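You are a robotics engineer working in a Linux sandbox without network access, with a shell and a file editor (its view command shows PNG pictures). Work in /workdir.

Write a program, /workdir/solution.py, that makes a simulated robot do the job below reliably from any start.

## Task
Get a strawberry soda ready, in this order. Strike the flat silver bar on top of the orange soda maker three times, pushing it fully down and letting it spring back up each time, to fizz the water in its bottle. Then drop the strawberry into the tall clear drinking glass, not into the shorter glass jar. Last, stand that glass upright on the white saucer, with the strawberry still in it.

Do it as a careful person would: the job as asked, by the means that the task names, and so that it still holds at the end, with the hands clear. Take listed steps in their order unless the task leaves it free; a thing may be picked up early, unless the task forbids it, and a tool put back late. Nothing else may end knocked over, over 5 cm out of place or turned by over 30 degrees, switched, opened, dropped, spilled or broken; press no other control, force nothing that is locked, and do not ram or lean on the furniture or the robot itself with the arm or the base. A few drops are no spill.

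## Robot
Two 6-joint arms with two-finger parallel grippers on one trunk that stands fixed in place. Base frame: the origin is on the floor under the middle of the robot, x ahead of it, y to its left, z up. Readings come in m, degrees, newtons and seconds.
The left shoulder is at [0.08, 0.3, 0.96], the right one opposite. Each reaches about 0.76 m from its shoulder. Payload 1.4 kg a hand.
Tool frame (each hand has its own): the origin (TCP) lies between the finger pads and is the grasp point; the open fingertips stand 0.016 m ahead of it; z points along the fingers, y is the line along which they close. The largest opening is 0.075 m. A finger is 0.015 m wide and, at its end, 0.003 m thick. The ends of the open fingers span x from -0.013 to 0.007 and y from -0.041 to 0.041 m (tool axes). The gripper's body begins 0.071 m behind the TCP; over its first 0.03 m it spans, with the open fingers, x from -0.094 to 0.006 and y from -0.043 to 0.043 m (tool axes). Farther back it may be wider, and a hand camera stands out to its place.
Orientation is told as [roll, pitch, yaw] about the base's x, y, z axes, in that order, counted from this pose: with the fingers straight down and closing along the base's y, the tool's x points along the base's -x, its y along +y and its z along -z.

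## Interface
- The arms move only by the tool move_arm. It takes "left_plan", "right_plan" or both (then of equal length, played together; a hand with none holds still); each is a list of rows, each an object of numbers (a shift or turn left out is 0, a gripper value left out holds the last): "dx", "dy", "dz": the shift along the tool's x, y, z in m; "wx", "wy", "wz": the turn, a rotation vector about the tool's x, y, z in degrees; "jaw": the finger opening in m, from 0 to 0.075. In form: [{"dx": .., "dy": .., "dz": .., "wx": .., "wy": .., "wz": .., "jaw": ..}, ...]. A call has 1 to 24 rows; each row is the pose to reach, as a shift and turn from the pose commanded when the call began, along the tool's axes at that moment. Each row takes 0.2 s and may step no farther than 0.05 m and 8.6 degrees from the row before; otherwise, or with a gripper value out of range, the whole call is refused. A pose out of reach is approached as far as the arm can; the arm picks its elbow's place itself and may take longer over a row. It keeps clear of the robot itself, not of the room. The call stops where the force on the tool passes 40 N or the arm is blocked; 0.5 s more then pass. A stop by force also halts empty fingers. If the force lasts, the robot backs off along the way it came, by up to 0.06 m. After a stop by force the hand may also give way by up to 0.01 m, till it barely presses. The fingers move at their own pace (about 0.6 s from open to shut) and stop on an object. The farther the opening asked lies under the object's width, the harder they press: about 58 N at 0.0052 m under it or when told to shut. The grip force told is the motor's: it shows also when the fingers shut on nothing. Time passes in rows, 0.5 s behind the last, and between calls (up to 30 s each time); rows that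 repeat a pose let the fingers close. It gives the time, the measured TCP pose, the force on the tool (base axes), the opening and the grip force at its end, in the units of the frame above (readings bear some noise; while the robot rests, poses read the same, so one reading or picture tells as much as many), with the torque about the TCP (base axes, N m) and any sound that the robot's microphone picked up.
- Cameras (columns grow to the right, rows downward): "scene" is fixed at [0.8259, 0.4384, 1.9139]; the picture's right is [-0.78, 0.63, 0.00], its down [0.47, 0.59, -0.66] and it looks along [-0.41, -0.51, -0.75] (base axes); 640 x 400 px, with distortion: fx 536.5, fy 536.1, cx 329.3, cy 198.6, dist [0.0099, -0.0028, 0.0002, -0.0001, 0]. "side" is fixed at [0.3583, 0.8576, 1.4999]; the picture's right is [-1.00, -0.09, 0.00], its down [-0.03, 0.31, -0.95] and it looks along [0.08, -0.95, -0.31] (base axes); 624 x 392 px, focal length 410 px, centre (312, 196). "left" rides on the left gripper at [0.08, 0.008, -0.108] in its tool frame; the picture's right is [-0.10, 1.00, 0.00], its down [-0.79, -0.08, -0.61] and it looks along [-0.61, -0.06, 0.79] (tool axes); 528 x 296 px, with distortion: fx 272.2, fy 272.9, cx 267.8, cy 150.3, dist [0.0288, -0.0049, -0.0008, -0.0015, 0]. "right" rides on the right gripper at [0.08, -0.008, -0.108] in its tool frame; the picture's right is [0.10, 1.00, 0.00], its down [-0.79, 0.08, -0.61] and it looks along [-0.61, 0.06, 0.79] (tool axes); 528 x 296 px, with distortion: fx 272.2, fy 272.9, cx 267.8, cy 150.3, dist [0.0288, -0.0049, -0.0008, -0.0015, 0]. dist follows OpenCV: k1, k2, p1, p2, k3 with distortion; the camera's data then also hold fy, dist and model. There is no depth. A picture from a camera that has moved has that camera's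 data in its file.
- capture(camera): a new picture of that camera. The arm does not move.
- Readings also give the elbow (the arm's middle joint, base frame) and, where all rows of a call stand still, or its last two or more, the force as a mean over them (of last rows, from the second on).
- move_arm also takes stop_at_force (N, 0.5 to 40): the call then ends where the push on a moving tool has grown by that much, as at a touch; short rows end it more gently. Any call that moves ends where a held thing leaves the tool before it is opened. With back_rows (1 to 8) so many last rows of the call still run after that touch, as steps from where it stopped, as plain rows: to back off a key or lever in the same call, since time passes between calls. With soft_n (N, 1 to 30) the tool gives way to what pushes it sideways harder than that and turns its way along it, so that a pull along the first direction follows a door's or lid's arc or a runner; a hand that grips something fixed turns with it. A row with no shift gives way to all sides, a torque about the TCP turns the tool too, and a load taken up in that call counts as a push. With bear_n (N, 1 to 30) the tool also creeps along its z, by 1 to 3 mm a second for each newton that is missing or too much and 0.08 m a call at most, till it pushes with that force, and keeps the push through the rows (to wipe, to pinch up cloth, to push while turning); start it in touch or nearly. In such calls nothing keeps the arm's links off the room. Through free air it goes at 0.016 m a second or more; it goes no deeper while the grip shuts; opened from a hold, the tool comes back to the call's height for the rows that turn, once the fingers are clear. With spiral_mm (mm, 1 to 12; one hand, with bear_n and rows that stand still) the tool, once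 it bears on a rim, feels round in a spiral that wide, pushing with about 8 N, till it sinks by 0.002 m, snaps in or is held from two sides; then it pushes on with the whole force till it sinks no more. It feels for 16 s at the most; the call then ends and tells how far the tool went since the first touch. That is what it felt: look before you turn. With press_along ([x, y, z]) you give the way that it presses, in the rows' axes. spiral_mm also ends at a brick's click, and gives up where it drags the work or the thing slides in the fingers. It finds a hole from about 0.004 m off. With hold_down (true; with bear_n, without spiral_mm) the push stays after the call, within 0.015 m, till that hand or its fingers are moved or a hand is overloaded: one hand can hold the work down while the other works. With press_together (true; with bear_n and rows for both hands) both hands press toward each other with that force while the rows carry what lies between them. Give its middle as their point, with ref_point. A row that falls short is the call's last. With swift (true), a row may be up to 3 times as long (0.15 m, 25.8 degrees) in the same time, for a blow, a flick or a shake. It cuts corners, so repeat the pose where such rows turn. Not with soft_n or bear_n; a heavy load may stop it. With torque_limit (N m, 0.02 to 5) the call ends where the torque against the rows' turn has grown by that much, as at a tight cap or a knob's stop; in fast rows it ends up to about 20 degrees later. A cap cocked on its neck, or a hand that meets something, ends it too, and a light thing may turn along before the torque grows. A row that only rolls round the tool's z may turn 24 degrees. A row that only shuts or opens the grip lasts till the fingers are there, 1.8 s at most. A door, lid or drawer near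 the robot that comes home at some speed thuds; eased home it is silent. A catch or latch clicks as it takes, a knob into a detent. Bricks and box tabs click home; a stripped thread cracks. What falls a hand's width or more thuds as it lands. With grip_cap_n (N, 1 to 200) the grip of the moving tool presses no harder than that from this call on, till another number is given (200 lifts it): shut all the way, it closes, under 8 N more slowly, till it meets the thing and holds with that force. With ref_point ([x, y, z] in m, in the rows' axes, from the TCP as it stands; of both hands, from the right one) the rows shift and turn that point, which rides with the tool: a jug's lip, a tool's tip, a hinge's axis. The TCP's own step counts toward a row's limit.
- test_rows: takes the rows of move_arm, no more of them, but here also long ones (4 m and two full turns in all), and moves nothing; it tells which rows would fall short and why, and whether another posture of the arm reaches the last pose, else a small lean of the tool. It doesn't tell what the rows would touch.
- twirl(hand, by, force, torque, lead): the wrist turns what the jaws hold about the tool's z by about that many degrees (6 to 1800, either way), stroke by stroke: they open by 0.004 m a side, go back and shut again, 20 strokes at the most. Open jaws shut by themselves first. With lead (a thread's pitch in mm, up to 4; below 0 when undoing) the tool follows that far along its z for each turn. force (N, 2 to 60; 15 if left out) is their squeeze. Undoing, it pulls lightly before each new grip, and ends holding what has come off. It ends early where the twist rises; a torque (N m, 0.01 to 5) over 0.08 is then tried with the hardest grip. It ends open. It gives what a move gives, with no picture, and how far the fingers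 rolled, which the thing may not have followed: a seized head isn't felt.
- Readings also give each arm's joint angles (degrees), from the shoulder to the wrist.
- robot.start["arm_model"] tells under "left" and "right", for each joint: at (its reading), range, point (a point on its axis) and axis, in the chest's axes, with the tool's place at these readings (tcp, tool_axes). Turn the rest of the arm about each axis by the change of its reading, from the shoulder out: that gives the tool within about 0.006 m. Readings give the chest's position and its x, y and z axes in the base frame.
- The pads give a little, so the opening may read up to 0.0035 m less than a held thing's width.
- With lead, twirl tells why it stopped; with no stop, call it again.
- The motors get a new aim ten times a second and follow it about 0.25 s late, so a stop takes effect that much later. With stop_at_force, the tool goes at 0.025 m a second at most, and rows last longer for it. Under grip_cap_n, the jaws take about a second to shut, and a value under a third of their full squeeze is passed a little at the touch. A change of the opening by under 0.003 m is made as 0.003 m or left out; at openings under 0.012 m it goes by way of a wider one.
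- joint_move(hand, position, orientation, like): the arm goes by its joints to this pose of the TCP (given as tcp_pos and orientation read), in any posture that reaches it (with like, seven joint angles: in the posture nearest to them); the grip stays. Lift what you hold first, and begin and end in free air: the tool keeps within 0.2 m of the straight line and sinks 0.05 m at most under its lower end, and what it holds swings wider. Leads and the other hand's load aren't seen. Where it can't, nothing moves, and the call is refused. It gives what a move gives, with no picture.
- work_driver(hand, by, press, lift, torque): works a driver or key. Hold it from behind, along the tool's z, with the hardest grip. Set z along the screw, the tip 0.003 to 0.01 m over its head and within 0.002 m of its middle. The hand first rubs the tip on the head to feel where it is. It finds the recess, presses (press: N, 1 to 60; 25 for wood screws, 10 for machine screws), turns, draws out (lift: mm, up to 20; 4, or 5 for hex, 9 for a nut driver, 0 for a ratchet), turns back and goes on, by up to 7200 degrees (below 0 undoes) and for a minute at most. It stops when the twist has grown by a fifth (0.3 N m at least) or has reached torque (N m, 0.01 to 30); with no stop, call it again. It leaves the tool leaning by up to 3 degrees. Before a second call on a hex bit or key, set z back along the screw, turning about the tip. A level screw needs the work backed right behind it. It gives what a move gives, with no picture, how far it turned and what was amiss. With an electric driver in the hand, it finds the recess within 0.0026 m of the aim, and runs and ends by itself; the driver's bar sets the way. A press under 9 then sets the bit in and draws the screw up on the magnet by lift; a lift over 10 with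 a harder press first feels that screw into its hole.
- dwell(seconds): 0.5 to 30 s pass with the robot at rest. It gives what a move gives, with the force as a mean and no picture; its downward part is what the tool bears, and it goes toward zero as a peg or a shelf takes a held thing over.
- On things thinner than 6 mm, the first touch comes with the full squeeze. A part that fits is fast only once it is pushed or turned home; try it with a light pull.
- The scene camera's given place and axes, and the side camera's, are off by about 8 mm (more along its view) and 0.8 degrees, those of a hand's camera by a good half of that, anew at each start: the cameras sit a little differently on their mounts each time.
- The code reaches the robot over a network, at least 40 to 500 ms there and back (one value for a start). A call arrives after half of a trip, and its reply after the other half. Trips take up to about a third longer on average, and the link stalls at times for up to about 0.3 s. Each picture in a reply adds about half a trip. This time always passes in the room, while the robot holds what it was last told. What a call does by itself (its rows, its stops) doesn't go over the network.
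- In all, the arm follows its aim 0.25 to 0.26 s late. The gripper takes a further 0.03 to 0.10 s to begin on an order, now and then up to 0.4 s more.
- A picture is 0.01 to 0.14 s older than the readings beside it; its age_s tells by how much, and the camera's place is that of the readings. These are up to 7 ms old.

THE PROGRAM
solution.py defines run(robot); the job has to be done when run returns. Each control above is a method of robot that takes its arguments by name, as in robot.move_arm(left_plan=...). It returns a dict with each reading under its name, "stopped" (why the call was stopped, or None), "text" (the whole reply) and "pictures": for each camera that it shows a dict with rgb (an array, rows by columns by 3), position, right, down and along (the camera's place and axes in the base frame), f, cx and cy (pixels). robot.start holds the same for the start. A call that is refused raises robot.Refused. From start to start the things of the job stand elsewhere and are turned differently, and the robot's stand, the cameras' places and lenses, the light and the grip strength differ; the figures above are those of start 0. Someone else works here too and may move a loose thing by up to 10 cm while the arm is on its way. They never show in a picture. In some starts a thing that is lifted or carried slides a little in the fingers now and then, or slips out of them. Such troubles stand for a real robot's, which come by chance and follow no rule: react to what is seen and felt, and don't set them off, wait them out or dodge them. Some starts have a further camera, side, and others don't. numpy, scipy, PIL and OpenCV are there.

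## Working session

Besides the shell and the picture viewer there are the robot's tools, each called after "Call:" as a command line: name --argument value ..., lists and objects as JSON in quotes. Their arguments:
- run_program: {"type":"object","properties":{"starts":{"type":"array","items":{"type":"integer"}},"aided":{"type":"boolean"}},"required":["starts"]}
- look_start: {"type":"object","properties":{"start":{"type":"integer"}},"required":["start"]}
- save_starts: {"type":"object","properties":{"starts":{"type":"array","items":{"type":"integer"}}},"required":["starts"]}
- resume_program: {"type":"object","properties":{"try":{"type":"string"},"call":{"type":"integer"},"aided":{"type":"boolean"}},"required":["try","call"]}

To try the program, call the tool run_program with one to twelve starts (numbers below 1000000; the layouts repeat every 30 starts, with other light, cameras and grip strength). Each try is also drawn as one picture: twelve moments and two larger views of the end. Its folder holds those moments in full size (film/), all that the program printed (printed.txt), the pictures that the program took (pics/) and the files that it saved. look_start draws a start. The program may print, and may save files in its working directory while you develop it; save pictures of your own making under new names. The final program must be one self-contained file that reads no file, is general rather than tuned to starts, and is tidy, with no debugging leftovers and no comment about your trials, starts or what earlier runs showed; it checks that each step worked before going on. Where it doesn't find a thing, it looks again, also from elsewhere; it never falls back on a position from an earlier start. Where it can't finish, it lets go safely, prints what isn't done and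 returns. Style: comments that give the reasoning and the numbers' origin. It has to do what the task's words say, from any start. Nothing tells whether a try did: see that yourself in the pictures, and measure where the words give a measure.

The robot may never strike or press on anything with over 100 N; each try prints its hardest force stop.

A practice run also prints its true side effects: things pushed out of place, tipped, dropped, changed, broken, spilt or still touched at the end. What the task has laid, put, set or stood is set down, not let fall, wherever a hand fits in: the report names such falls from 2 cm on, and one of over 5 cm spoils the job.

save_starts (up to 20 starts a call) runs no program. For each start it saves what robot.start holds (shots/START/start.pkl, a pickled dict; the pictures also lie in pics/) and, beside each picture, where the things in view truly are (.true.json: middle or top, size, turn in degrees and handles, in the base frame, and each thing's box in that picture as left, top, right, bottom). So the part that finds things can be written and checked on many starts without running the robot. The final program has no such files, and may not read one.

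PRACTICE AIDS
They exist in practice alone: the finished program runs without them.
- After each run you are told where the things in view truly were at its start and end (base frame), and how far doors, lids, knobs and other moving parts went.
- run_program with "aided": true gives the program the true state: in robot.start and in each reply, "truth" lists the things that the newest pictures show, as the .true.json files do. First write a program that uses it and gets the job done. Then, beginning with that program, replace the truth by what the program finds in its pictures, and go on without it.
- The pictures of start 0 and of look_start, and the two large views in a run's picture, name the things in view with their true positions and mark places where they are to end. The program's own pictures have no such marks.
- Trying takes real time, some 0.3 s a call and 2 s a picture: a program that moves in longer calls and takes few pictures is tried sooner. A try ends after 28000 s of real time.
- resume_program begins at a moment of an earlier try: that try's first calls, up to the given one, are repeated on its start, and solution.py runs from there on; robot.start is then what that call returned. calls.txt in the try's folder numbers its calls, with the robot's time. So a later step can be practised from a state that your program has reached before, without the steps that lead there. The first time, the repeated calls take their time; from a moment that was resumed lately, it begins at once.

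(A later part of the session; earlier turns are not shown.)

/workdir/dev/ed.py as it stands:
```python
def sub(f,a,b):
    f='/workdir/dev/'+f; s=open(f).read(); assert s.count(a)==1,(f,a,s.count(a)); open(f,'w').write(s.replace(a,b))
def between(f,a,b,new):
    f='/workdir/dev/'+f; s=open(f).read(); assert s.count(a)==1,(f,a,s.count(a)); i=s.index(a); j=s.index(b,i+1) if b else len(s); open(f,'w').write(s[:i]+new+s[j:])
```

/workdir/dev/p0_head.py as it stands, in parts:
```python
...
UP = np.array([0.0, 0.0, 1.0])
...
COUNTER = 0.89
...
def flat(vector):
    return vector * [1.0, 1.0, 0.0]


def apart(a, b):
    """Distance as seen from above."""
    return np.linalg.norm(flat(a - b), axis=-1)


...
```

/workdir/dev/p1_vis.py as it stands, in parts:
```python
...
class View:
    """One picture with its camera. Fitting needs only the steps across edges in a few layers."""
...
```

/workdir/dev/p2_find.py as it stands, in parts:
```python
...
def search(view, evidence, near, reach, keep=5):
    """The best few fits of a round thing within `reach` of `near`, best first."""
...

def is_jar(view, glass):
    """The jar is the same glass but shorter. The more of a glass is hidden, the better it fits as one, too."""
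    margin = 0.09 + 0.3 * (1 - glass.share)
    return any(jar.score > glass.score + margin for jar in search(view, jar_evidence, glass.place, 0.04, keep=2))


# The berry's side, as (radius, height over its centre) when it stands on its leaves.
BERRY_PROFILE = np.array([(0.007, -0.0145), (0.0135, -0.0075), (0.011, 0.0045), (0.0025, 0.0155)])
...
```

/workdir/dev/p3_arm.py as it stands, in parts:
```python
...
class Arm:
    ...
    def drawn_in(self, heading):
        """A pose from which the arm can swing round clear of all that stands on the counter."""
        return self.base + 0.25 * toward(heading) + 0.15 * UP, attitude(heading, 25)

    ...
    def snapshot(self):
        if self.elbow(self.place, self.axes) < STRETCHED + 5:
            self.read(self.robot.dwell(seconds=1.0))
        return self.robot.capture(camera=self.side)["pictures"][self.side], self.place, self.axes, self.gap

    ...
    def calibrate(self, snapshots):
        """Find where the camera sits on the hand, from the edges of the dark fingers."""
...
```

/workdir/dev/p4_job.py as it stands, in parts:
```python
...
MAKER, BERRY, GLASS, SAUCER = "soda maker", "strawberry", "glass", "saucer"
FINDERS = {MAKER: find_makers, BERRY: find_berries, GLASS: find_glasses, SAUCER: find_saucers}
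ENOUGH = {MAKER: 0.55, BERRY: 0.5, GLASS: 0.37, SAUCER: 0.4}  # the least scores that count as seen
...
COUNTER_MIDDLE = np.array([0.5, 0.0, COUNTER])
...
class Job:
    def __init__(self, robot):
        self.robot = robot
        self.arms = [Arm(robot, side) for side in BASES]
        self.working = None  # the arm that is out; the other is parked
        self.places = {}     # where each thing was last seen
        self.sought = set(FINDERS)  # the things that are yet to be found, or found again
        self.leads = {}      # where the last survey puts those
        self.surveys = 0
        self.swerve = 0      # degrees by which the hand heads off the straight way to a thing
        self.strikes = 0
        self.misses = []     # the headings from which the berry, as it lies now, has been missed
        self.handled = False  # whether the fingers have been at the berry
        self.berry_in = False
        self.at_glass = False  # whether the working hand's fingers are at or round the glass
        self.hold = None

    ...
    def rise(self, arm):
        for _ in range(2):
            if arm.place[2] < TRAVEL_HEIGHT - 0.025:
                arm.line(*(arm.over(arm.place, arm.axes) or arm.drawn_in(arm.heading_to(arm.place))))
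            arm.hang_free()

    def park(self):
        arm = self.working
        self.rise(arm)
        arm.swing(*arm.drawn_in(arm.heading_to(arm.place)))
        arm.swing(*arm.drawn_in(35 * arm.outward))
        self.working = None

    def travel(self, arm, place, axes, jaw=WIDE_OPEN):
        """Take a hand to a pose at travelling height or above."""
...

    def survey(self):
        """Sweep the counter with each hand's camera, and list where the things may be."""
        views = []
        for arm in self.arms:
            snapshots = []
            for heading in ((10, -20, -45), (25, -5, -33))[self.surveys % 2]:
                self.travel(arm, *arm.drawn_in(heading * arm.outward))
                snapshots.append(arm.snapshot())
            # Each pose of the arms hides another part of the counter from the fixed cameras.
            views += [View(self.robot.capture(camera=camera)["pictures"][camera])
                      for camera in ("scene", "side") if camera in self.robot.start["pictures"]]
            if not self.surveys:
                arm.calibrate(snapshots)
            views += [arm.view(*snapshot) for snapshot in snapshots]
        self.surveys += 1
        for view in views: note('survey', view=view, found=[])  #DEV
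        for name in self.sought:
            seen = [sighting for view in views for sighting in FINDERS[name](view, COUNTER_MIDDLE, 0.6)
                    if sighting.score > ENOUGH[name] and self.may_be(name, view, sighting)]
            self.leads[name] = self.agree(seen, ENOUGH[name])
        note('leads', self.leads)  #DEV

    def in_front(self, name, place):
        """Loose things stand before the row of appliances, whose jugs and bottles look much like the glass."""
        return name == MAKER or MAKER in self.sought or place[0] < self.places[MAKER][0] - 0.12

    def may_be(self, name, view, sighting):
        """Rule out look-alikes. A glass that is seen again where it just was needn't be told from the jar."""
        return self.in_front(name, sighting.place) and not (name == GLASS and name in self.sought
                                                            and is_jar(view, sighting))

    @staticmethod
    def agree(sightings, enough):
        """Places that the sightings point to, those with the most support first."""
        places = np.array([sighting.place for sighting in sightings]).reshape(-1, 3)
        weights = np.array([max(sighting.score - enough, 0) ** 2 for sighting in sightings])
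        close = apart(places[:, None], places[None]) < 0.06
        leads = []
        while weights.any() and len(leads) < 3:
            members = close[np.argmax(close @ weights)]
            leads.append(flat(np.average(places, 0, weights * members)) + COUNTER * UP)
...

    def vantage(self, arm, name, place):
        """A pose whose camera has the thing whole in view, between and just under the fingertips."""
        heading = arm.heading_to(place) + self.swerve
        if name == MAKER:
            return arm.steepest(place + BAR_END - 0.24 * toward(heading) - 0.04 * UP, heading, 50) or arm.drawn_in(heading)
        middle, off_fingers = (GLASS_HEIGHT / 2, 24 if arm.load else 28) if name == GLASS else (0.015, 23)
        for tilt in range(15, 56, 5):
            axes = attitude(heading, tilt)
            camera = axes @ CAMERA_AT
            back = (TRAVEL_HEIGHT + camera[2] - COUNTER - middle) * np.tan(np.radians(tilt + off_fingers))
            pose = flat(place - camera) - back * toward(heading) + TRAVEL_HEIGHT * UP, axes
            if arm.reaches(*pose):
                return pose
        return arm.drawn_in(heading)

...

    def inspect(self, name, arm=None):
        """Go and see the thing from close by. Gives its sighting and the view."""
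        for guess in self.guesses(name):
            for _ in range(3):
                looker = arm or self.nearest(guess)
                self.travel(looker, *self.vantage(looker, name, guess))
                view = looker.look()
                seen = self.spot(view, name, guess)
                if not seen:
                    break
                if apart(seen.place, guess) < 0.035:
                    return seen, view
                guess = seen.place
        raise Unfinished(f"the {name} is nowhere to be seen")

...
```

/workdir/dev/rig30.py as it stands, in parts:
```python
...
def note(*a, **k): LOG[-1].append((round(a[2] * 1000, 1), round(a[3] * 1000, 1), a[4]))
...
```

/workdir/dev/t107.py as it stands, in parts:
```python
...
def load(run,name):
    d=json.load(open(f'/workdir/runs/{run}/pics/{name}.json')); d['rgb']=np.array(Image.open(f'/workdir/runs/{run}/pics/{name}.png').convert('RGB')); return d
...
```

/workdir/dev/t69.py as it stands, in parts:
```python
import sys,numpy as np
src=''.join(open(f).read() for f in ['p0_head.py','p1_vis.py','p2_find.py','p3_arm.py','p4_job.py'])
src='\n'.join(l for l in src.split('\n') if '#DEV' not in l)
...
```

```bash
cd /workdir/dev; cat > t116.py <<'E'
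import pickle,numpy as np
O=pickle.load(open('t115.pkl','rb'))
np.set_printoptions(precision=2,suppress=True,linewidth=200)
for k,out in O:
    s=k+' '
    for i,(l,r) in enumerate(out):
        hand=r[:,3]<0.8
        sup=np.maximum(r[:,0]-0.25,0).sum()
        sup2=np.maximum(r[:,0]-np.maximum(0.25,r[:,2]-0.1),0).sum()
        ok=(r[:,1]>0.6)&(r[:,0]>0.25)
        s+=f"| {l[:2]} {sup:.2f} d {np.mean((r[:,0]-r[:,2])[ok]) if ok.any() else 0:+.2f} "
    print(s)
E
python3 t116.py
```

```text
start57 | [ 0.54 -0.28] 2.21 d +0.05 | [0.57 0.53] 0.54 d -0.08 
start58 | [ 0.39 -0.21] 2.78 d +0.02 | [0.53 0.5 ] 0.58 d -0.08 | [0.61 0.5 ] 0.17 d +0.02 
start59 | [ 0.54 -0.04] 2.69 d +0.04 | [0.37 0.51] 0.37 d -0.06 | [ 0.63 -0.3 ] 0.15 d -0.02 | [0.42 0.48] 0.09 d -0.06 
start60 | [ 0.5  -0.13] 2.12 d -0.00 | [0.53 0.48] 0.22 d -0.07 | [0.35 0.38] 0.19 d -0.02 | [ 0.55 -0.08] 0.09 d -0.12 
start61 | [0.5 0.1] 2.77 d +0.03 | [0.32 0.25] 0.26 d -0.04 | [0.35 0.41] 0.15 d -0.05 | [0.58 0.07] 0.00 d +0.00 
start62 | [ 0.51 -0.28] 2.85 d +0.05 | [0.53 0.51] 1.09 d -0.12 | [0.44 0.29] 0.25 d +0.02 | [0.45 0.37] 0.16 d +0.01 
start66 | [0.55 0.1 ] 2.55 d +0.01 | [ 0.6  -0.13] 0.23 d +0.05 
start72 | [0.5  0.01] 2.51 d +0.01 | [ 0.59 -0.04] 0.20 d +0.02 
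start33 | [0.57 0.13] 3.13 d +0.09 | [ 0.63 -0.32] 0.00 d +0.00 
start36 | [0.55 0.1 ] 3.50 d +0.05 
start38 | [ 0.55 -0.07] 3.33 d +0.08 | [ 0.62 -0.01] 0.09 d +0.00 | [0.32 0.32] 0.19 d -0.01 
start40 | [0.52 0.05] 1.96 d +0.05 | [ 0.41 -0.1 ] 0.07 d -0.05 
start41 | [ 0.49 -0.14] 2.03 d +0.01 | [0.53 0.59] 0.73 d -0.17 | [0.32 0.22] 0.36 d +0.00 | [0.36 0.31] 0.19 d -0.00 
start43 | [ 0.44 -0.12] 2.95 d -0.03 | [0.48 0.54] 1.28 d -0.19 
start63 | [0.57 0.13] 2.72 d +0.07 
start64 | [ 0.45 -0.01] 2.36 d +0.04 | [ 0.3  -0.23] 0.11 d -0.11 | [0.55 0.09] 0.09 d +0.01 | [ 0.31 -0.02] 0.16 d -0.04 
start65 | [ 0.52 -0.28] 3.59 d +0.08 | [0.56 0.57] 1.44 d -0.13 | [0.53 0.48] 1.39 d -0.16 | [0.38 0.03] 0.15 d +0.03 
start67 | [0.57 0.15] 2.29 d +0.04 | [0.39 0.04] 0.16 d -0.04 
start68 | [ 0.55 -0.07] 3.40 d +0.06 
start69 | [ 0.52 -0.11] 3.58 d +0.08 
start70 | [0.52 0.05] 2.01 d +0.02 
start14 | [ 0.38 -0.17] 2.73 d -0.00 | [0.49 0.54] 0.78 d -0.18 | [0.33 0.28] 0.14 d -0.01 | [ 0.42 -0.28] 0.09 d +0.00 
start16 | [ 0.44 -0.2 ] 3.09 d +0.04 | [0.52 0.54] 0.74 d -0.18 | [0.59 0.51] 0.10 d +0.04 
start18 | [0.5  0.06] 2.71 d +0.04 | [ 0.59 -0.15] 0.18 d +0.09 | [ 0.34 -0.07] 0.06 d +0.01 
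start25 | [0.47 0.11] 3.50 d +0.02 | [ 0.59 -0.22] 0.18 d +0.09 
start26 | [ 0.44 -0.24] 3.01 d +0.06 | [0.54 0.6 ] 1.43 d -0.20 | [ 0.53 -0.46] 0.31 d +0.04 | [ 0.57 -0.54] 0.27 d -0.04 
start52 | [ 0.39 -0.13] 2.64 d +0.04 | [0.57 0.59] 0.21 d -0.10 | [ 0.53 -0.41] 0.22 d -0.04 | [ 0.46 -0.31] 0.10 d -0.02 
start50 | [ 0.43 -0.12] 2.74 d +0.05 | [0.51 0.56] 0.98 d -0.05 | [0.27 0.25] 0.17 d -0.00 
start71 | [ 0.49 -0.14] 2.21 d +0.00 | [0.54 0.57] 1.14 d -0.18 | [ 0.61 -0.57] 0.17 d -0.07 
start73 | [ 0.44 -0.12] 3.60 d +0.00 | [0.47 0.62] 1.10 d -0.17 | [0.48 0.54] 1.24 d -0.18 | [0.33 0.18] 0.15 d -0.08 
start74 | [ 0.38 -0.17] 2.55 d -0.00 | [0.5  0.55] 1.50 d -0.13 
start75 | [ 0.51 -0.05] 1.87 d +0.02 | [0.31 0.21] 0.11 d -0.02 | [0.53 0.58] 1.33 d -0.12 | [0.35 0.26] 0.50 d -0.01 
start51 | [0.55 0.  ] 1.72 d +0.03 | [0.3  0.41] 0.22 d -0.02 | [ 0.65 -0.31] 0.10 d -0.03 | [ 0.62 -0.06] 0.15 d +0.00 
start112 | [ 0.39 -0.13] 2.22 d +0.01 | [ 0.56 -0.42] 0.29 d -0.02 | [0.57 0.59] 0.11 d -0.13 
start120 | [ 0.5  -0.13] 1.31 d -0.01 | [0.53 0.49] 1.16 d -0.11 | [0.52 0.57] 0.65 d -0.08 | [ 0.52 -0.46] 0.29 d +0.04 
start120b | [ 0.5  -0.13] 1.08 d -0.01 | [0.53 0.52] 1.33 d -0.14 | [ 0.29 -0.31] 0.25 d -0.01 
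start121 | [0.5 0.1] 3.09 d +0.03 | [0.39 0.53] 0.34 d -0.04 | [0.29 0.53] 0.23 d -0.10 | [0.56 0.07] 0.00 d +0.00 
start122 | [ 0.51 -0.28] 3.02 d +0.07 | [0.54 0.58] 0.89 d -0.11 | [0.53 0.49] 1.27 d -0.17 | [ 0.54 -0.43] 0.26 d +0.00 
start123 | [0.57 0.13] 2.94 d +0.08 | [0.5  0.56] 0.14 d +0.04 | [0.65 0.09] 0.00 d +0.00 
start124 | [ 0.45 -0.01] 2.47 d +0.03 | [ 0.65 -0.36] 0.10 d -0.06 
start125 | [ 0.52 -0.28] 3.39 d +0.08 | [0.53 0.49] 0.40 d -0.15 | [0.43 0.33] 0.08 d +0.03 | [ 0.6  -0.39] 0.24 d +0.00 
start126 | [0.55 0.1 ] 3.68 d +0.03 | [ 0.6  -0.12] 0.09 d +0.02 | [0.32 0.4 ] 0.08 d +0.05 | [ 0.3  -0.01] 0.10 d -0.05 
start127 | [0.57 0.15] 2.94 d +0.04 | [0.36 0.12] 0.09 d -0.01 
start128 | [ 0.55 -0.07] 2.99 d +0.05 | [ 0.35 -0.11] 0.10 d -0.03 | [ 0.65 -0.5 ] 0.07 d -0.05 
```

```bash
cd /workdir/dev; cat > t117.py <<'E'
import pickle,numpy as np
O=pickle.load(open('t115.pkl','rb'))
np.set_printoptions(precision=2,suppress=True,linewidth=200)
J=[];G=[]
for k,out in O:
    for i,(l,r) in enumerate(out):
        hand=r[:,3]<0.6
        ok=hand&(r[:,0]>0.37*np.maximum(r[:,1],.45))
        if i==0: G+=[(k,*x) for x in r[ok]]
        elif l[1]>0.45 and l[0]>0.45: J+=[(k,*x) for x in r[ok]]
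print('jar views passing the score', len(J))
for k,g,sh,j,d,z in J: print(k,f'g {g:.2f} share {sh:.2f} j-g {j-g:+.2f} margin {0.09+0.3*(1-sh):.2f} ratio {j/g:.2f} d {d:.2f} z {z:.3f}', 'PASSES' if j-g<0.09+0.3*(1-sh) else '')
print('glass',len(G))
for k,g,sh,j,d,z in sorted(G,key=lambda x:x[1]-x[3]+0.3*(1-x[2]))[:14]: print(k,f'g {g:.2f} share {sh:.2f} j-g {j-g:+.2f} margin {0.09+0.3*(1-sh):.2f} ratio {j/g:.2f} d {d:.2f} z {z:.3f}')
for lam in (0,0.5,1,1.5,2):
  for c in (0,0.03):
    worst=[]
    for k,out in O:
        s=[np.maximum(r[:,0]-0.25-lam*np.maximum(r[:,2]-r[:,0]-c,0),0).sum() for l,r in out]
        worst.append((round(s[0]-max(s[1:],default=0),2),k))
    print(lam,c,sorted(worst)[:5])
E
python3 t117.py
```

```text
jar views passing the score 26
start57 g 0.31 share 0.64 j-g +0.00 margin 0.20 ratio 1.01 d 0.52 z 0.858 PASSES
start58 g 0.36 share 0.56 j-g +0.09 margin 0.22 ratio 1.26 d 0.49 z 0.901 PASSES
start58 g 0.24 share 0.44 j-g +0.04 margin 0.26 ratio 1.16 d 0.52 z 0.882 PASSES
start58 g 0.39 share 0.60 j-g -0.01 margin 0.21 ratio 0.98 d 0.55 z 0.846 PASSES
start58 g 0.23 share 0.44 j-g +0.07 margin 0.26 ratio 1.31 d 0.57 z 0.855 PASSES
start60 g 0.32 share 0.68 j-g +0.06 margin 0.19 ratio 1.19 d 0.47 z 0.874 PASSES
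start62 g 0.47 share 0.77 j-g +0.13 margin 0.16 ratio 1.29 d 0.48 z 0.855 PASSES
start41 g 0.45 share 0.85 j-g +0.16 margin 0.13 ratio 1.37 d 0.52 z 0.885 
start43 g 0.42 share 0.88 j-g +0.13 margin 0.13 ratio 1.31 d 0.46 z 0.889 
start65 g 0.42 share 0.66 j-g +0.09 margin 0.19 ratio 1.22 d 0.47 z 0.876 PASSES
start14 g 0.42 share 0.65 j-g +0.12 margin 0.20 ratio 1.29 d 0.47 z 0.882 PASSES
start16 g 0.32 share 0.55 j-g +0.06 margin 0.23 ratio 1.19 d 0.49 z 0.895 PASSES
start16 g 0.31 share 0.55 j-g +0.02 margin 0.23 ratio 1.06 d 0.53 z 0.846 PASSES
start26 g 0.40 share 0.90 j-g +0.20 margin 0.12 ratio 1.51 d 0.52 z 0.848 
start52 g 0.39 share 0.65 j-g +0.13 margin 0.20 ratio 1.32 d 0.54 z 0.893 PASSES
start50 g 0.46 share 0.73 j-g +0.11 margin 0.17 ratio 1.23 d 0.49 z 0.872 PASSES
start71 g 0.41 share 0.69 j-g +0.13 margin 0.18 ratio 1.31 d 0.51 z 0.886 PASSES
start73 g 0.44 share 0.90 j-g +0.14 margin 0.12 ratio 1.31 d 0.47 z 0.880 
start74 g 0.42 share 0.73 j-g +0.13 margin 0.17 ratio 1.31 d 0.47 z 0.885 PASSES
start75 g 0.45 share 0.83 j-g +0.19 margin 0.14 ratio 1.42 d 0.51 z 0.869 
start112 g 0.36 share 0.64 j-g +0.13 margin 0.20 ratio 1.36 d 0.54 z 0.894 PASSES
start120 g 0.41 share 0.72 j-g +0.10 margin 0.17 ratio 1.24 d 0.47 z 0.872 PASSES
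start120b g 0.42 share 1.00 j-g +0.14 margin 0.09 ratio 1.34 d 0.48 z 0.838 
start120b g 0.42 share 1.00 j-g +0.14 margin 0.09 ratio 1.34 d 0.49 z 0.877 
start122 g 0.50 share 0.85 j-g +0.16 margin 0.13 ratio 1.32 d 0.47 z 0.859 
start125 g 0.40 share 0.68 j-g +0.14 margin 0.19 ratio 1.35 d 0.48 z 0.871 PASSES
glass 178
start120 g 0.35 share 0.84 j-g +0.13 margin 0.14 ratio 1.37 d 0.45 z 0.885
start74 g 0.39 share 0.84 j-g +0.11 margin 0.14 ratio 1.27 d 0.55 z 0.914
start43 g 0.50 share 0.87 j-g +0.07 margin 0.13 ratio 1.14 d 0.42 z 0.886
start126 g 0.45 share 0.76 j-g +0.09 margin 0.16 ratio 1.20 d 0.58 z 0.890
start43 g 0.65 share 1.00 j-g +0.02 margin 0.09 ratio 1.02 d 0.53 z 0.897
start25 g 0.55 share 0.84 j-g +0.06 margin 0.14 ratio 1.10 d 0.55 z 0.902
start74 g 0.66 share 0.91 j-g +0.03 margin 0.12 ratio 1.05 d 0.36 z 0.882
start112 g 0.52 share 0.85 j-g +0.05 margin 0.13 ratio 1.10 d 0.37 z 0.876
start126 g 0.60 share 1.00 j-g +0.00 margin 0.09 ratio 1.01 d 0.51 z 0.859
start43 g 0.47 share 0.81 j-g +0.06 margin 0.15 ratio 1.13 d 0.42 z 0.893
start126 g 0.76 share 1.00 j-g +0.00 margin 0.09 ratio 1.00 d 0.48 z 0.857
start52 g 0.60 share 0.86 j-g +0.04 margin 0.13 ratio 1.07 d 0.38 z 0.879
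start120b g 0.35 share 0.63 j-g +0.11 margin 0.20 ratio 1.31 d 0.45 z 0.888
start36 g 0.60 share 1.00 j-g -0.00 margin 0.09 ratio 0.99 d 0.52 z 0.854
0 0 [(np.float64(-0.25), 'start120b'), (np.float64(0.15), 'start120'), (np.float64(0.54), 'start75'), (np.float64(1.05), 'start74'), (np.float64(1.07), 'start71')]
0 0.03 [(np.float64(-0.25), 'start120b'), (np.float64(0.15), 'start120'), (np.float64(0.54), 'start75'), (np.float64(1.05), 'start74'), (np.float64(1.07), 'start71')]
0.5 0 [(np.float64(0.06), 'start120b'), (np.float64(0.32), 'start120'), (np.float64(0.85), 'start75'), (np.float64(1.33), 'start74'), (np.float64(1.46), 'start71')]
0.5 0.03 [(np.float64(0.01), 'start120b'), (np.float64(0.29), 'start120'), (np.float64(0.81), 'start75'), (np.float64(1.33), 'start74'), (np.float64(1.41), 'start71')]
1 0 [(np.float64(0.39), 'start120b'), (np.float64(0.52), 'start120'), (np.float64(1.17), 'start75'), (np.float64(1.49), 'start51'), (np.float64(1.61), 'start74')]
1 0.03 [(np.float64(0.27), 'start120b'), (np.float64(0.43), 'start120'), (np.float64(1.09), 'start75'), (np.float64(1.52), 'start51'), (np.float64(1.61), 'start74')]
1.5 0 [(np.float64(0.66), 'start120b'), (np.float64(0.78), 'start120'), (np.float64(1.27), 'start75'), (np.float64(1.49), 'start51'), (np.float64(1.63), 'start41')]
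1.5 0.03 [(np.float64(0.55), 'start120b'), (np.float64(0.62), 'start120'), (np.float64(1.32), 'start75'), (np.float64(1.53), 'start51'), (np.float64(1.69), 'start41')]
2 0 [(np.float64(0.67), 'start120b'), (np.float64(0.77), 'start120'), (np.float64(1.25), 'start75'), (np.float64(1.48), 'start51'), (np.float64(1.62), 'start41')]
2 0.03 [(np.float64(0.68), 'start120b'), (np.float64(0.81), 'start120'), (np.float64(1.31), 'start75'), (np.float64(1.54), 'start51'), (np.float64(1.7), 'start41')]
```

```bash
cd /workdir/dev; cat > t118.py <<'E'
import pickle,numpy as np
O=pickle.load(open('t115.pkl','rb'))
for lam in (1.5,2,3):
  for mode in ('clip','signed'):
    G=[];J=[];F=[]
    for k,out in O:
        for i,(l,r) in enumerate(out):
            t=r[:,0]-0.25-lam*np.maximum(r[:,2]-r[:,0],0)
            s=np.maximum(t,0).sum() if mode=='clip' else t[r[:,0]>0.25].sum()
            (G if i==0 else J if l[1]>0.45 and l[0]>0.45 else F).append(round(float(s),2))
    print(lam,mode,'glass',sorted(G)[:6],'jar',sorted(J)[-8:],'false',sorted(F)[-6:])
for k,out in O:
    if k in('start120','start120b','start50'):
        for l,r in out: print(k,l[:2].round(2),[(round(float(a),2),round(float(c-a),2),round(float(b),1)) for a,b,c,_,_ in r if a>0.25])
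E
python3 t118.py
```

```text
1.5 clip glass [0.88, 1.08, 1.64, 1.74, 1.93, 1.93] jar [0.24, 0.3, 0.32, 0.34, 0.34, 0.36, 0.4, 0.41] false [0.23, 0.24, 0.26, 0.29, 0.3, 0.47]
1.5 signed glass [0.72, 0.96, 1.64, 1.7, 1.83, 1.93] jar [0.21, 0.21, 0.24, 0.24, 0.28, 0.3, 0.38, 0.4] false [0.23, 0.24, 0.26, 0.29, 0.3, 0.47]
2 clip glass [0.87, 1.06, 1.62, 1.71, 1.9, 1.92] jar [0.14, 0.15, 0.16, 0.17, 0.21, 0.21, 0.26, 0.26] false [0.23, 0.23, 0.26, 0.28, 0.29, 0.45]
2 signed glass [0.6, 0.84, 1.62, 1.65, 1.73, 1.89] jar [-0.08, 0.01, 0.06, 0.11, 0.14, 0.17, 0.2, 0.21] false [0.22, 0.23, 0.26, 0.28, 0.29, 0.45]
3 clip glass [0.87, 1.01, 1.58, 1.64, 1.83, 1.89] jar [0.05, 0.05, 0.1, 0.11, 0.11, 0.12, 0.14, 0.17] false [0.23, 0.23, 0.23, 0.26, 0.29, 0.43]
3 signed glass [0.36, 0.61, 1.53, 1.54, 1.56, 1.59] jar [-0.37, -0.28, -0.19, -0.17, -0.14, 0.04, 0.14, 0.17] false [0.19, 0.23, 0.23, 0.26, 0.29, 0.43]
start50 [ 0.43 -0.12] [(0.55, -0.09, 0.9), (0.67, -0.08, 1.0), (0.65, -0.03, 1.0), (0.54, -0.09, 0.9), (0.55, -0.08, 0.9), (0.58, -0.01, 0.9), (0.58, -0.01, 0.8), (0.61, -0.05, 0.9)]
start50 [0.51 0.56] [(0.58, 0.12, 1.0), (0.34, 0.05, 1.0), (0.46, 0.11, 0.7), (0.41, 0.05, 1.0), (0.34, 0.07, 1.0), (0.35, -0.07, 1.0)]
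start50 [0.27 0.25] [(0.3, -0.01, 1.0), (0.28, -0.01, 1.0), (0.34, 0.03, 1.0)]
start120 [ 0.5  -0.13] [(0.32, -0.01, 1.0), (0.59, -0.05, 1.0), (0.31, 0.06, 1.0), (0.32, -0.02, 1.0), (0.57, -0.04, 1.0), (0.45, -0.04, 0.9), (0.4, 0.05, 0.8), (0.35, 0.13, 0.8)]
start120 [0.53 0.49] [(0.41, 0.09, 1.0), (0.59, 0.15, 1.0), (0.41, 0.1, 0.7), (0.43, 0.12, 1.0), (0.57, 0.12, 1.0)]
start120 [0.52 0.57] [(0.58, 0.14, 1.0), (0.56, 0.13, 1.0), (0.27, -0.05, 1.0)]
start120 [ 0.52 -0.46] [(0.43, -0.04, 0.9), (0.35, -0.01, 0.5)]
start120b [ 0.5  -0.13] [(0.36, -0.01, 1.0), (0.57, -0.05, 1.0), (0.27, 0.06, 0.8), (0.26, 0.03, 0.8), (0.36, -0.02, 1.0), (0.57, -0.05, 1.0), (0.34, 0.05, 0.7), (0.35, 0.11, 0.6)]
start120b [0.53 0.52] [(0.41, 0.11, 1.0), (0.57, 0.17, 1.0), (0.42, 0.14, 1.0), (0.42, 0.14, 1.0), (0.41, 0.12, 1.0), (0.61, 0.13, 1.0)]
start120b [ 0.29 -0.31] [(0.37, 0.01, 1.0), (0.38, 0.02, 1.0)]
```

```bash
cd /workdir; ls shots | wc -l; for d in shots/*; do ls $d/pics | grep -q side || echo "no side: $d"; done; cd dev; cat > t119.py <<'E'
import pickle,numpy as np
O=pickle.load(open('t115.pkl','rb'))
G=[];J=[];F=[]
for k,out in O:
    for i,(l,r) in enumerate(out):
        r=r[[0,2,3,4,5,7,8,9]]
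        s=np.maximum(r[:,0]-0.25-3*np.maximum(r[:,2]-r[:,0],0),0).sum()
        (G if i==0 else J if l[1]>0.45 and l[0]>0.45 else F).append(round(float(s),2))
print('no side: glass',sorted(G)[:6],'jar',sorted(J)[-8:],'false',sorted(F)[-6:])
E
python3 t119.py; cat p3_arm.py
```

```text
40
no side: glass [0.22, 0.36, 0.88, 0.9, 1.01, 1.05] jar [0.05, 0.05, 0.08, 0.1, 0.11, 0.11, 0.14, 0.17] false [0.2, 0.2, 0.2, 0.23, 0.26, 0.29]


# ---------------------------------------------------------------------------------------------
# The arms. A hand's pose is (place of the TCP, tool axes as columns).
# ---------------------------------------------------------------------------------------------

FINGERS_DOWN = np.diag([-1.0, 1.0, -1.0])
CAMERA_AT = np.array([0.08, 0.0, -0.108])  # tool frame
TRAVEL_HEIGHT = 1.055                      # of the TCP: the fingertips pass 0.04 over the glass
WIDE_OPEN = 0.075

# From the robot's arm_model: first axis to shoulder, upper arm, forearm (set off from the elbow's
# zero by BEND), the link between the wrist's pitch and yaw, and that yaw axis in the tool frame.
SHOULDER, UPPER_ARM, FOREARM, BEND, WRIST_LINK = 0.02, 0.264, 0.2522, np.radians(13.76), 0.074
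WRIST_AT = np.array([-0.0438, 0.0, -0.1664])
# Joint ranges, less room for the corrections that come on top of a plan.
JOINTS_LOW = np.radians([-100, -70, 35, -83, -75, -108])
JOINTS_HIGH = np.radians([100, 105, 163, 83, 75, 108])
STRETCHED = 45  # with its elbow at less, the arm is all but straight, and the hand lags its readings by a second

# One finger as the hand's camera sees it: (x, y beyond its inner face, z) in the tool frame.
FINGER_INNER = np.array([(-0.004, 0.0004, 0.016), (-0.013, -0.0012, 0.0), (-0.024, -0.0004, -0.0125),
                         (-0.035, 0.0012, -0.025), (-0.06, 0.0016, -0.04)])
FINGER_OUTER = np.array([(0.004, 0.0046, 0.015), (0.0045, 0.0066, 0.0), (0.005, 0.0122, -0.02),
                         (0.006, 0.0198, -0.04)])
FINGER_TIP = np.array([(0.003, 0.0, 0.016), (0.003, 0.003, 0.016)])
FINGER_ROOT = np.array([(x, y, -0.06) for x in (0.007, -0.08) for y in (0.0, 0.026)])


def toward(heading):
    return np.array([np.cos(np.radians(heading)), np.sin(np.radians(heading)), 0.0])


def attitude(heading, tilt):
    """Tool axes with a level grip, the fingers raised by `tilt` degrees from down toward `heading`."""
    return Rotation.from_euler("ZY", [heading, -tilt], degrees=True).as_matrix() @ FINGERS_DOWN


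def heading_and_tilt(axes):
    heading = np.degrees(np.arctan2(-axes[0, 1], axes[1, 1]))
    return heading, np.degrees(np.arctan2(axes[:, 2] @ toward(heading), -axes[2, 2]))


def turn_between(axes, other):
    """The rotation vector from one set of axes to another, in the former."""
    return Rotation.from_matrix(axes.T @ other).as_rotvec()


def straight(start, end, pace):
    """Poses on a straight line, at most `pace` apart and turning 190 degrees for each m of it."""
    turn = turn_between(start[1], end[1])
    count = int(np.ceil(max(np.linalg.norm(end[0] - start[0]), 0.3 * np.linalg.norm(turn), 1e-6) / pace))
    return [(start[0] + part * (end[0] - start[0]), start[1] @ Rotation.from_rotvec(part * turn).as_matrix())
            for part in np.arange(1, count + 1) / count]


def along(corners, count):
    """Evenly spaced points of a broken line."""
    way = np.r_[0, np.cumsum(np.linalg.norm(np.diff(corners, axis=0), axis=1))]
    return np.stack([np.interp(np.linspace(0, way[-1], count), way, column) for column in corners.T], 1)


def on_fingers(points, gap):
    """Points of the one finger, placed on each of the two."""
    return [(points + [0, gap / 2, 0]) * [1, hand, 1] for hand in (1, -1)]


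def hand_points(gap):
    """Points all over the hand, in the tool frame: fingers, body and wrist, camera on its stalk."""
    finger = np.vstack([along(FINGER_INNER, 9), along(FINGER_OUTER, 7), FINGER_ROOT])
    body = list(itertools.product(np.linspace(-0.094, 0.006, 6), np.linspace(-0.05, 0.05, 5), (-0.071, -0.1, -0.14)))
    stalk = along(np.array([(0.0, 0.0, -0.12), CAMERA_AT]), 5)
    return np.vstack([*on_fingers(finger, gap), body, stalk, block(CAMERA_AT - 0.02, CAMERA_AT + 0.02, 0.01)])


class Setback(Exception):
    """This attempt has failed; the step starts again from a fresh look."""


class Arm:
    """One arm. Its joints are soft, so it keeps apart what it was told (aim) and where it is."""

    def __init__(self, robot, side):
        self.robot, self.side, self.base = robot, side, BASES[side]
        self.outward = 1 if side == "left" else -1
        self.mount_error = np.zeros(3)  # where the camera sits, less where it is said to; tool frame
        self.load = None                # the name of what it holds
        self.read(robot.start)
        self.aim = self.place, self.axes

    def read(self, reply):
        self.place = np.array(reply[self.side + "_tcp_pos"], float)
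        self.axes = Rotation.from_euler("xyz", reply[self.side + "_orientation"], degrees=True).as_matrix() @ FINGERS_DOWN
        self.gap, self.squeeze = reply[self.side + "_finger_gap"], reply[self.side + "_grasp_force"]

    # Geometry

    def heading_to(self, place):
        return np.degrees(np.arctan2(place[1] - self.base[1], place[0] - self.base[0]))

    def joints(self, place, axes):
        """Joint angles for a pose, elbow up. Beyond reach, those of the stretched arm."""
        wrist, fingers = place + axes @ WRIST_AT - self.base, axes[:, 2]
        out = unit(flat(wrist))
        across = np.cross(UP, out)
        pitch = np.arctan2(fingers @ out, fingers[2]) % (2 * np.pi)
        link = np.sin(pitch) * out + np.cos(pitch) * UP
        ahead, above = wrist @ out - WRIST_LINK * np.sin(pitch) - SHOULDER, wrist[2] - WRIST_LINK * np.cos(pitch)
        elbow = np.arccos(np.clip((ahead ** 2 + above ** 2 - UPPER_ARM ** 2 - FOREARM ** 2)
                                  / (2 * UPPER_ARM * FOREARM), -1, 1))
        shoulder = np.arctan2(ahead, above) - np.arctan2(FOREARM * np.sin(elbow), UPPER_ARM + FOREARM * np.cos(elbow))
        yaw = np.arcsin(np.clip(fingers @ across, -1, 1))
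        unrolled = across * np.cos(yaw) - link * np.sin(yaw)
        roll = np.arctan2(np.cross(unrolled, axes[:, 1]) @ fingers, unrolled @ axes[:, 1])
        return np.array([np.arctan2(out[1], out[0]), shoulder, elbow + BEND, pitch - shoulder - elbow - BEND, yaw, roll])

    def pose_at(self, joints):
        swing, shoulder, elbow, wrist, yaw, roll = joints
        out = toward(np.degrees(swing))
        upper, fore, link = (np.sin(angle) * out + np.cos(angle) * UP
                             for angle in (shoulder, shoulder + elbow - BEND, shoulder + elbow + wrist))
        fingers = link * np.cos(yaw) + np.cross(UP, out) * np.sin(yaw)
        unrolled = np.cross(UP, out) * np.cos(yaw) - link * np.sin(yaw)
        closing = unrolled * np.cos(roll) + np.cross(fingers, unrolled) * np.sin(roll)
        axes = np.stack([np.cross(closing, fingers), closing, fingers], 1)
        return self.base + SHOULDER * out + UPPER_ARM * upper + FOREARM * fore + WRIST_LINK * link - axes @ WRIST_AT, axes

    def elbow(self, place, axes):
        return np.degrees(self.joints(place, axes)[2])

    def reaches(self, place, axes):
        joints = self.joints(place, axes)
        return bool(np.all((JOINTS_LOW < joints) & (joints < JOINTS_HIGH)))

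    def steepest(self, place, heading, least_tilt):
        """The pose here with the least tilt that is in reach (raised fingers reach farther), or None."""
        poses = ((place, attitude(heading, tilt)) for tilt in np.arange(least_tilt, 121, 5))
        return next((pose for pose in poses if self.reaches(*pose) and self.elbow(*pose) > STRETCHED), None)

    def over(self, place, axes):
        """The pose at travelling height straight above this one, or None."""
        heading, tilt = heading_and_tilt(axes)
        return (self.steepest(flat(place) + TRAVEL_HEIGHT * UP, heading, tilt)
                or self.steepest(flat(place) + TRAVEL_HEIGHT * UP, self.heading_to(place), 20))

    def drawn_in(self, heading):
        """A pose from which the arm can swing round clear of all that stands on the counter."""
        return self.base + 0.25 * toward(heading) + 0.15 * UP, attitude(heading, 25)

    # Moving

    def follow(self, poses, jaw=None, **options):
        """Aim at the poses in turn, and give the last reply. Only a blow may end in a stop."""
        for first in range(0, len(poses), 24):
            batch, (origin, axes) = poses[first:first + 24], self.aim
            rows = [dict(zip(("dx", "dy", "dz", "wx", "wy", "wz"),
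                             map(float, [*axes.T @ (place - origin), *np.degrees(turn_between(axes, turned))])),
                         **({} if jaw is None else {"jaw": float(jaw)})) for place, turned in batch]
            reply = self.robot.move_arm(**{self.side + "_plan": rows}, **options)
            self.read(reply)
            # After a stop, or a row that fell short, the robot aims at where the hand has got to.
            cut_short = reply["stopped"] or "out of reach" in reply["text"]
            self.aim = (self.place, self.axes) if cut_short else batch[-1]
            # Fingers that have lost their load shut further or go slack (they then read 0.3 N at most).
            if self.load and (self.gap < self.held_gap - 0.01 or self.squeeze < 0.4):
                lost, self.load = self.load, None
                raise Setback(f"the {lost} slipped out of the fingers")
            if reply["stopped"] and not options.get("swift"):
                raise Setback(reply["stopped"])
        return reply

    def hang_free(self):
        """In free air a hand rests within 0.008 and 0.025 rad of its aim; any more is our error since a stop."""
        turn = Rotation.from_rotvec(np.clip(turn_between(self.axes, self.aim[1]), -0.025, 0.025))
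        self.aim = self.place + np.clip(self.aim[0] - self.place, -0.008, 0.008), self.axes @ turn.as_matrix()

    def line(self, place, axes, pace=0.03, **options):
        return self.follow(straight(self.aim, (place, axes), pace), **options)

    def swing(self, place, axes, pace=0.04, **options):
        """Go by even turns of the joints: unlike a straight line, that never leaves the arm's reach."""
        start, end = self.joints(*self.aim), self.joints(place, axes)
        for count in itertools.count(1):
            poses = [self.aim] + [self.pose_at(joints) for joints in np.linspace(start, end, count + 1)[1:]]
            if all(len(straight(a, b, pace)) == 1 for a, b in zip(poses, poses[1:])):
                return self.follow(poses[1:], **options)

    def glide(self, place, axes, **options):
        """Go straight, which keeps the height and stays over the counter, if all the way is in reach."""
        in_reach = all(self.reaches(*pose) for pose in straight(self.aim, (place, axes), 0.03))
        return (self.line if in_reach else self.swing)(place, axes, **options)

    def shift(self, place, axes=None, pace=0.02, **options):
        """Move the aim by what the hand lacks to this pose, which makes up for its sag."""
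        turned = self.aim[1] if axes is None else axes @ self.axes.T @ self.aim[1]
        return self.line(self.aim[0] + place - self.place, turned, pace, **options)

    def settle(self, place, axes=None, within=0.002):
        """Shift till the hand is there. Friction swallows small moves, but a turn back may go twice too far."""
        lack = np.zeros(3)
        for _ in range(6):
            before, lack = lack, place - self.place
            if np.linalg.norm(lack) > within:
                self.shift(self.place + (lack / 2 if lack @ before < 0 else lack), axes)

    def grip(self, name, force, least, most):
        """Shut the fingers on a thing whose width is between `least` and `most`."""
        self.follow([self.aim], 0.0, grip_cap_n=force)
        note(name, 'gap', self.gap)  #DEV
        if not least < self.gap < most:
            raise Setback(f"the fingers missed the {name}")
        self.load, self.held_gap = name, self.gap

    def pinch(self, name, force, least, most):
        """Take a soft thing lightly, whose width is between `least` and `most`.

        The fingers move by 0.003 or not at all, whatever the cap on their force. When they rest on a
        thing and are still short of their aim, they make such a step, which crushes it. So they are
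        never aimed under the width that it may have, and a hold gets no new order. As they end up to
        0.0015 to either side of their aim, the closings narrow that width down, till one of them holds.
        """
        afar = self.gap
        for attempt in range(80):
            with contextlib.suppress(Setback):  # a grip this light may be reported as lost while it holds
                self.follow([self.aim], most, grip_cap_n=force)
            note(name, 'gap', most, self.gap, self.squeeze)  #DEV
            if self.squeeze > 2:
                self.load, self.held_gap = name, self.gap
                return
            most = min(most, self.gap + 0.0004 * self.squeeze)  # thing and pads give less than this for each N
            self.release(afar - 0.001 * (attempt % 4))          # the next steps then end elsewhere
            if most < least:
                break
        raise Setback(f"the fingers missed the {name}")

    def release(self, jaw):
        self.load = None
        self.follow([self.aim], jaw)

    # Seeing

    def snapshot(self):
        if self.elbow(self.place, self.axes) < STRETCHED + 5:
            self.read(self.robot.dwell(seconds=1.0))
        return self.robot.capture(camera=self.side)["pictures"][self.side], self.place, self.axes, self.gap

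    def view(self, picture, place, axes, gap):
        picture = {**picture, "position": picture["position"] + axes @ self.mount_error}
        view = View(picture, doubt=0.055)  # the hand is turned 2 to 6 degrees off its reading
        for finger in on_fingers(np.vstack([FINGER_INNER, FINGER_OUTER, FINGER_ROOT]), gap):
            view.hide(place + finger @ axes.T)
        return view

    def look(self):
        return self.view(*self.snapshot())

    def calibrate(self, snapshots):
        """Find where the camera sits on the hand, from the edges of the dark fingers."""
        views = [(View(picture), *rest) for picture, *rest in snapshots]
        edges = ((along(FINGER_INNER, 16), (0, 1, 0)), (along(FINGER_OUTER, 20), (0, -1, 0)),
                 (along(FINGER_TIP, 3), (0, 0, -1)))

        def score(errors, width):
            steps = [view.step("light", view.edge(place + (points - errors[:, None]) @ axes.T,
                                                  axes @ (np.array(inward) * [1, hand, 1])), width)
                     for view, place, axes, gap in views for curve, inward in edges
                     for hand, points in zip((1, -1), on_fingers(curve, gap))]
            return np.tanh(-np.nan_to_num(np.hstack(steps)) / 0.8).mean(1)

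        self.mount_error = refine(score, [np.zeros(3)], [0.006] * 3, [8, 4, 2, 1.5])[0]
```

```bash
cd /workdir/dev; cp p2_find.py old/p2_find_c15.py; cp p4_job.py old/p4_job_c15.py; python3 - <<'E'
from ed import *
sub('p2_find.py','''# The berry's side, as''','''def likely_glasses(views, places):
    """Of these places, those that the views together show to have the glass, the likeliest first."""
    def support(view, place):
        # Bare counter fits with up to 0.25. The jar fits as a glass, too, but by some 0.1 better as a jar.
        glass = search(view, glass_evidence, place, 0.04, keep=2)
        if not glass or glass[0].score < 0.25:
            return 0.0
        as_jar = max([glass[0].score] + [jar.score for jar in find_jars(view, glass[0].place)])
        return max(glass[0].score - 0.25 - 3 * (as_jar - glass[0].score), 0)

    totals = np.array([sum(support(view, place) for view in views) for place in places])
    return [places[k] for k in np.argsort(-totals) if totals[k] > 0.15]


# The berry's side, as''')
sub('p2_find.py','''def is_jar(view, glass):''','''def find_jars(view, near):
    return search(view, jar_evidence, near, 0.04, keep=2)


def is_jar(view, glass):''')
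sub('p2_find.py','''for jar in search(view, jar_evidence, glass.place, 0.04, keep=2))''','''for jar in find_jars(view, glass.place))''')
sub('p4_job.py','''        self.leads = {}      # where the last survey puts those
        self.surveys = 0
''','''        self.views = []      # the pictures of the last survey
        self.surveyed = set()  # the things that these are still worth searching for
        self.surveys = 0
''')
between('p4_job.py','''    def survey(self):''','''    def vantage(''','''    def survey(self):
        """Sweep the counter with each hand's camera."""
        self.views = []
        for arm in self.arms:
            snapshots = []
            for heading in ((10, -20, -45), (25, -5, -33))[self.surveys % 2]:
                self.travel(arm, *arm.drawn_in(heading * arm.outward))
                snapshots.append(arm.snapshot())
            # Each pose of the arms hides another part of the counter from the fixed cameras.
            self.views += [View(self.robot.capture(camera=camera)["pictures"][camera])
                           for camera in ("scene", "side") if camera in self.robot.start["pictures"]]
            if not self.surveys:
                arm.calibrate(snapshots)
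            self.views += [arm.view(*snapshot) for snapshot in snapshots]
        self.surveys += 1
        self.surveyed = set(self.sought)
        for view in self.views: note('survey', view=view, found=[])  #DEV

    def leads(self, name):
        """Places that the last survey points to, those with the most support first."""
        least = 0.8 * ENOUGH[name]  # a lead only has to be worth a closer look
        seen = [sighting for view in self.views for sighting in FINDERS[name](view, COUNTER_MIDDLE, 0.6)
                if sighting.score > least and self.in_front(name, sighting.place)]
        places = np.array([sighting.place for sighting in seen]).reshape(-1, 3)
        weights = np.array([(sighting.score - least) ** 2 for sighting in seen])
        close = apart(places[:, None], places[None]) < 0.06
        leads = []
        while weights.any() and len(leads) < (6 if name == GLASS else 3):
            members = close[np.argmax(close @ weights)]
            leads.append(flat(np.average(places, 0, weights * members)) + COUNTER * UP)
            weights[members] = 0
        # The glass is faint, and any one picture may have things that look more like it.
        return likely_glasses(self.views, leads) if name == GLASS else leads

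    def in_front(self, name, place):
        """Loose things stand before the row of appliances, whose jugs and bottles look much like the glass."""
        return name == MAKER or place[0] < self.places[MAKER][0] - 0.12

    def may_be(self, name, view, sighting):
        """Rule out look-alikes. A glass that is seen again where it just was needn't be told from the jar."""
        return self.in_front(name, sighting.place) and not (name == GLASS and name in self.sought
                                                            and is_jar(view, sighting))

''')
between('p4_job.py','''        for _ in range(2):
            self.sought.add(name)''','''    def inspect(''','''        for _ in range(2):
            self.sought.add(name)
            if name not in self.surveyed:
                self.survey()
            self.surveyed.remove(name)
            leads = self.leads(name)
            note('leads', name, leads)  #DEV
            # Each miss makes the hand look from another side, and the best lead is worth all three.
            for lead in leads[:1] * 3 + leads[1:]:
                self.sought.add(name)
                yield lead

''')
E
cat ed.py; sed -n '/def survey/,/def get_ready/p' p4_job.py
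```

```text
def sub(f,a,b):
    f='/workdir/dev/'+f; s=open(f).read(); assert s.count(a)==1,(f,a,s.count(a)); open(f,'w').write(s.replace(a,b))
def between(f,a,b,new):
    f='/workdir/dev/'+f; s=open(f).read(); assert s.count(a)==1,(f,a,s.count(a)); i=s.index(a); j=s.index(b,i+1) if b else len(s); open(f,'w').write(s[:i]+new+s[j:])
    def survey(self):
        """Sweep the counter with each hand's camera."""
        self.views = []
        for arm in self.arms:
            snapshots = []
            for heading in ((10, -20, -45), (25, -5, -33))[self.surveys % 2]:
                self.travel(arm, *arm.drawn_in(heading * arm.outward))
                snapshots.append(arm.snapshot())
            # Each pose of the arms hides another part of the counter from the fixed cameras.
            self.views += [View(self.robot.capture(camera=camera)["pictures"][camera])
                           for camera in ("scene", "side") if camera in self.robot.start["pictures"]]
            if not self.surveys:
                arm.calibrate(snapshots)
            self.views += [arm.view(*snapshot) for snapshot in snapshots]
        self.surveys += 1
        self.surveyed = set(self.sought)
        for view in self.views: note('survey', view=view, found=[])  #DEV

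    def leads(self, name):
        """Places that the last survey points to, those with the most support first."""
        least = 0.8 * ENOUGH[name]  # a lead only has to be worth a closer look
        seen = [sighting for view in self.views for sighting in FINDERS[name](view, COUNTER_MIDDLE, 0.6)
                if sighting.score > least and self.in_front(name, sighting.place)]
        places = np.array([sighting.place for sighting in seen]).reshape(-1, 3)
        weights = np.array([(sighting.score - least) ** 2 for sighting in seen])
        close = apart(places[:, None], places[None]) < 0.06
        leads = []
        while weights.any() and len(leads) < (6 if name == GLASS else 3):
            members = close[np.argmax(close @ weights)]
            leads.append(flat(np.average(places, 0, weights * members)) + COUNTER * UP)
            weights[members] = 0
        # The glass is faint, and any one picture may have things that look more like it.
        return likely_glasses(self.views, leads) if name == GLASS else leads

    def in_front(self, name, place):
        """Loose things stand before the row of appliances, whose jugs and bottles look much like the glass."""
        return name == MAKER or place[0] < self.places[MAKER][0] - 0.12

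    def may_be(self, name, view, sighting):
        """Rule out look-alikes. A glass that is seen again where it just was needn't be told from the jar."""
        return self.in_front(name, sighting.place) and not (name == GLASS and name in self.sought
                                                            and is_jar(view, sighting))

    def vantage(self, arm, name, place):
        """A pose whose camera has the thing whole in view, between and just under the fingertips."""
        heading = arm.heading_to(place) + self.swerve
        if name == MAKER:
            return arm.steepest(place + BAR_END - 0.24 * toward(heading) - 0.04 * UP, heading, 50) or arm.drawn_in(heading)
        middle, off_fingers = (GLASS_HEIGHT / 2, 24 if arm.load else 28) if name == GLASS else (0.015, 23)
        for tilt in range(15, 56, 5):
            axes = attitude(heading, tilt)
            camera = axes @ CAMERA_AT
            back = (TRAVEL_HEIGHT + camera[2] - COUNTER - middle) * np.tan(np.radians(tilt + off_fingers))
            pose = flat(place - camera) - back * toward(heading) + TRAVEL_HEIGHT * UP, axes
            if arm.reaches(*pose):
                return pose
        return arm.drawn_in(heading)

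    def spot(self, view, name, near, reach=NUDGED):
        """The thing in this picture, or None. Its place is kept."""
        found = [sighting for sighting in FINDERS[name](view, near, reach) if self.may_be(name, view, sighting)]
        note(name, [(s.place.round(3).tolist(), round(s.score, 2), round(s.share, 2)) for s in found[:2]], view=view, found=found)  #DEV
        found = rescue(view, name, near, reach, found)  #DEV
        if not found or found[0].score < ENOUGH[name] * max(found[0].share, 0.45):
            # What lies behind a clear or white thing may hide it, so the next look is from elsewhere.
            self.swerve = {0: 20, 20: -20, -20: 0}[self.swerve]
            return None
        self.places[name] = found[0].place
        self.sought.discard(name)
        return found[0]

    def expect(self, view, name, near, within):
        """The thing, which has to be where the move that is under way was planned for."""
        seen = self.spot(view, name, near)
        if not seen or apart(seen.place, near) > within:
            raise Setback(f"the {name} isn't where it was")
        return seen

    def guesses(self, name):
        """Where to look for a thing: at its last place, then where one survey after another points."""
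        last = self.places.get(name)
        if last is not None:
            yield last
            yield last - 0.08 * unit(flat(last - self.nearest(last).base))  # it may lie under the hand
        for _ in range(2):
            self.sought.add(name)
            if name not in self.surveyed:
                self.survey()
            self.surveyed.remove(name)
            leads = self.leads(name)
            note('leads', name, leads)  #DEV
            # Each miss makes the hand look from another side, and the best lead is worth all three.
            for lead in leads[:1] * 3 + leads[1:]:
                self.sought.add(name)
                yield lead

    def inspect(self, name, arm=None):
        """Go and see the thing from close by. Gives its sighting and the view."""
        for guess in self.guesses(name):
            for _ in range(3):
                looker = arm or self.nearest(guess)
                self.travel(looker, *self.vantage(looker, name, guess))
                view = looker.look()
                seen = self.spot(view, name, guess)
                if not seen:
                    break
                if apart(seen.place, guess) < 0.035:
                    return seen, view
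                guess = seen.place
        raise Unfinished(f"the {name} is nowhere to be seen")

    def get_ready(self):
```

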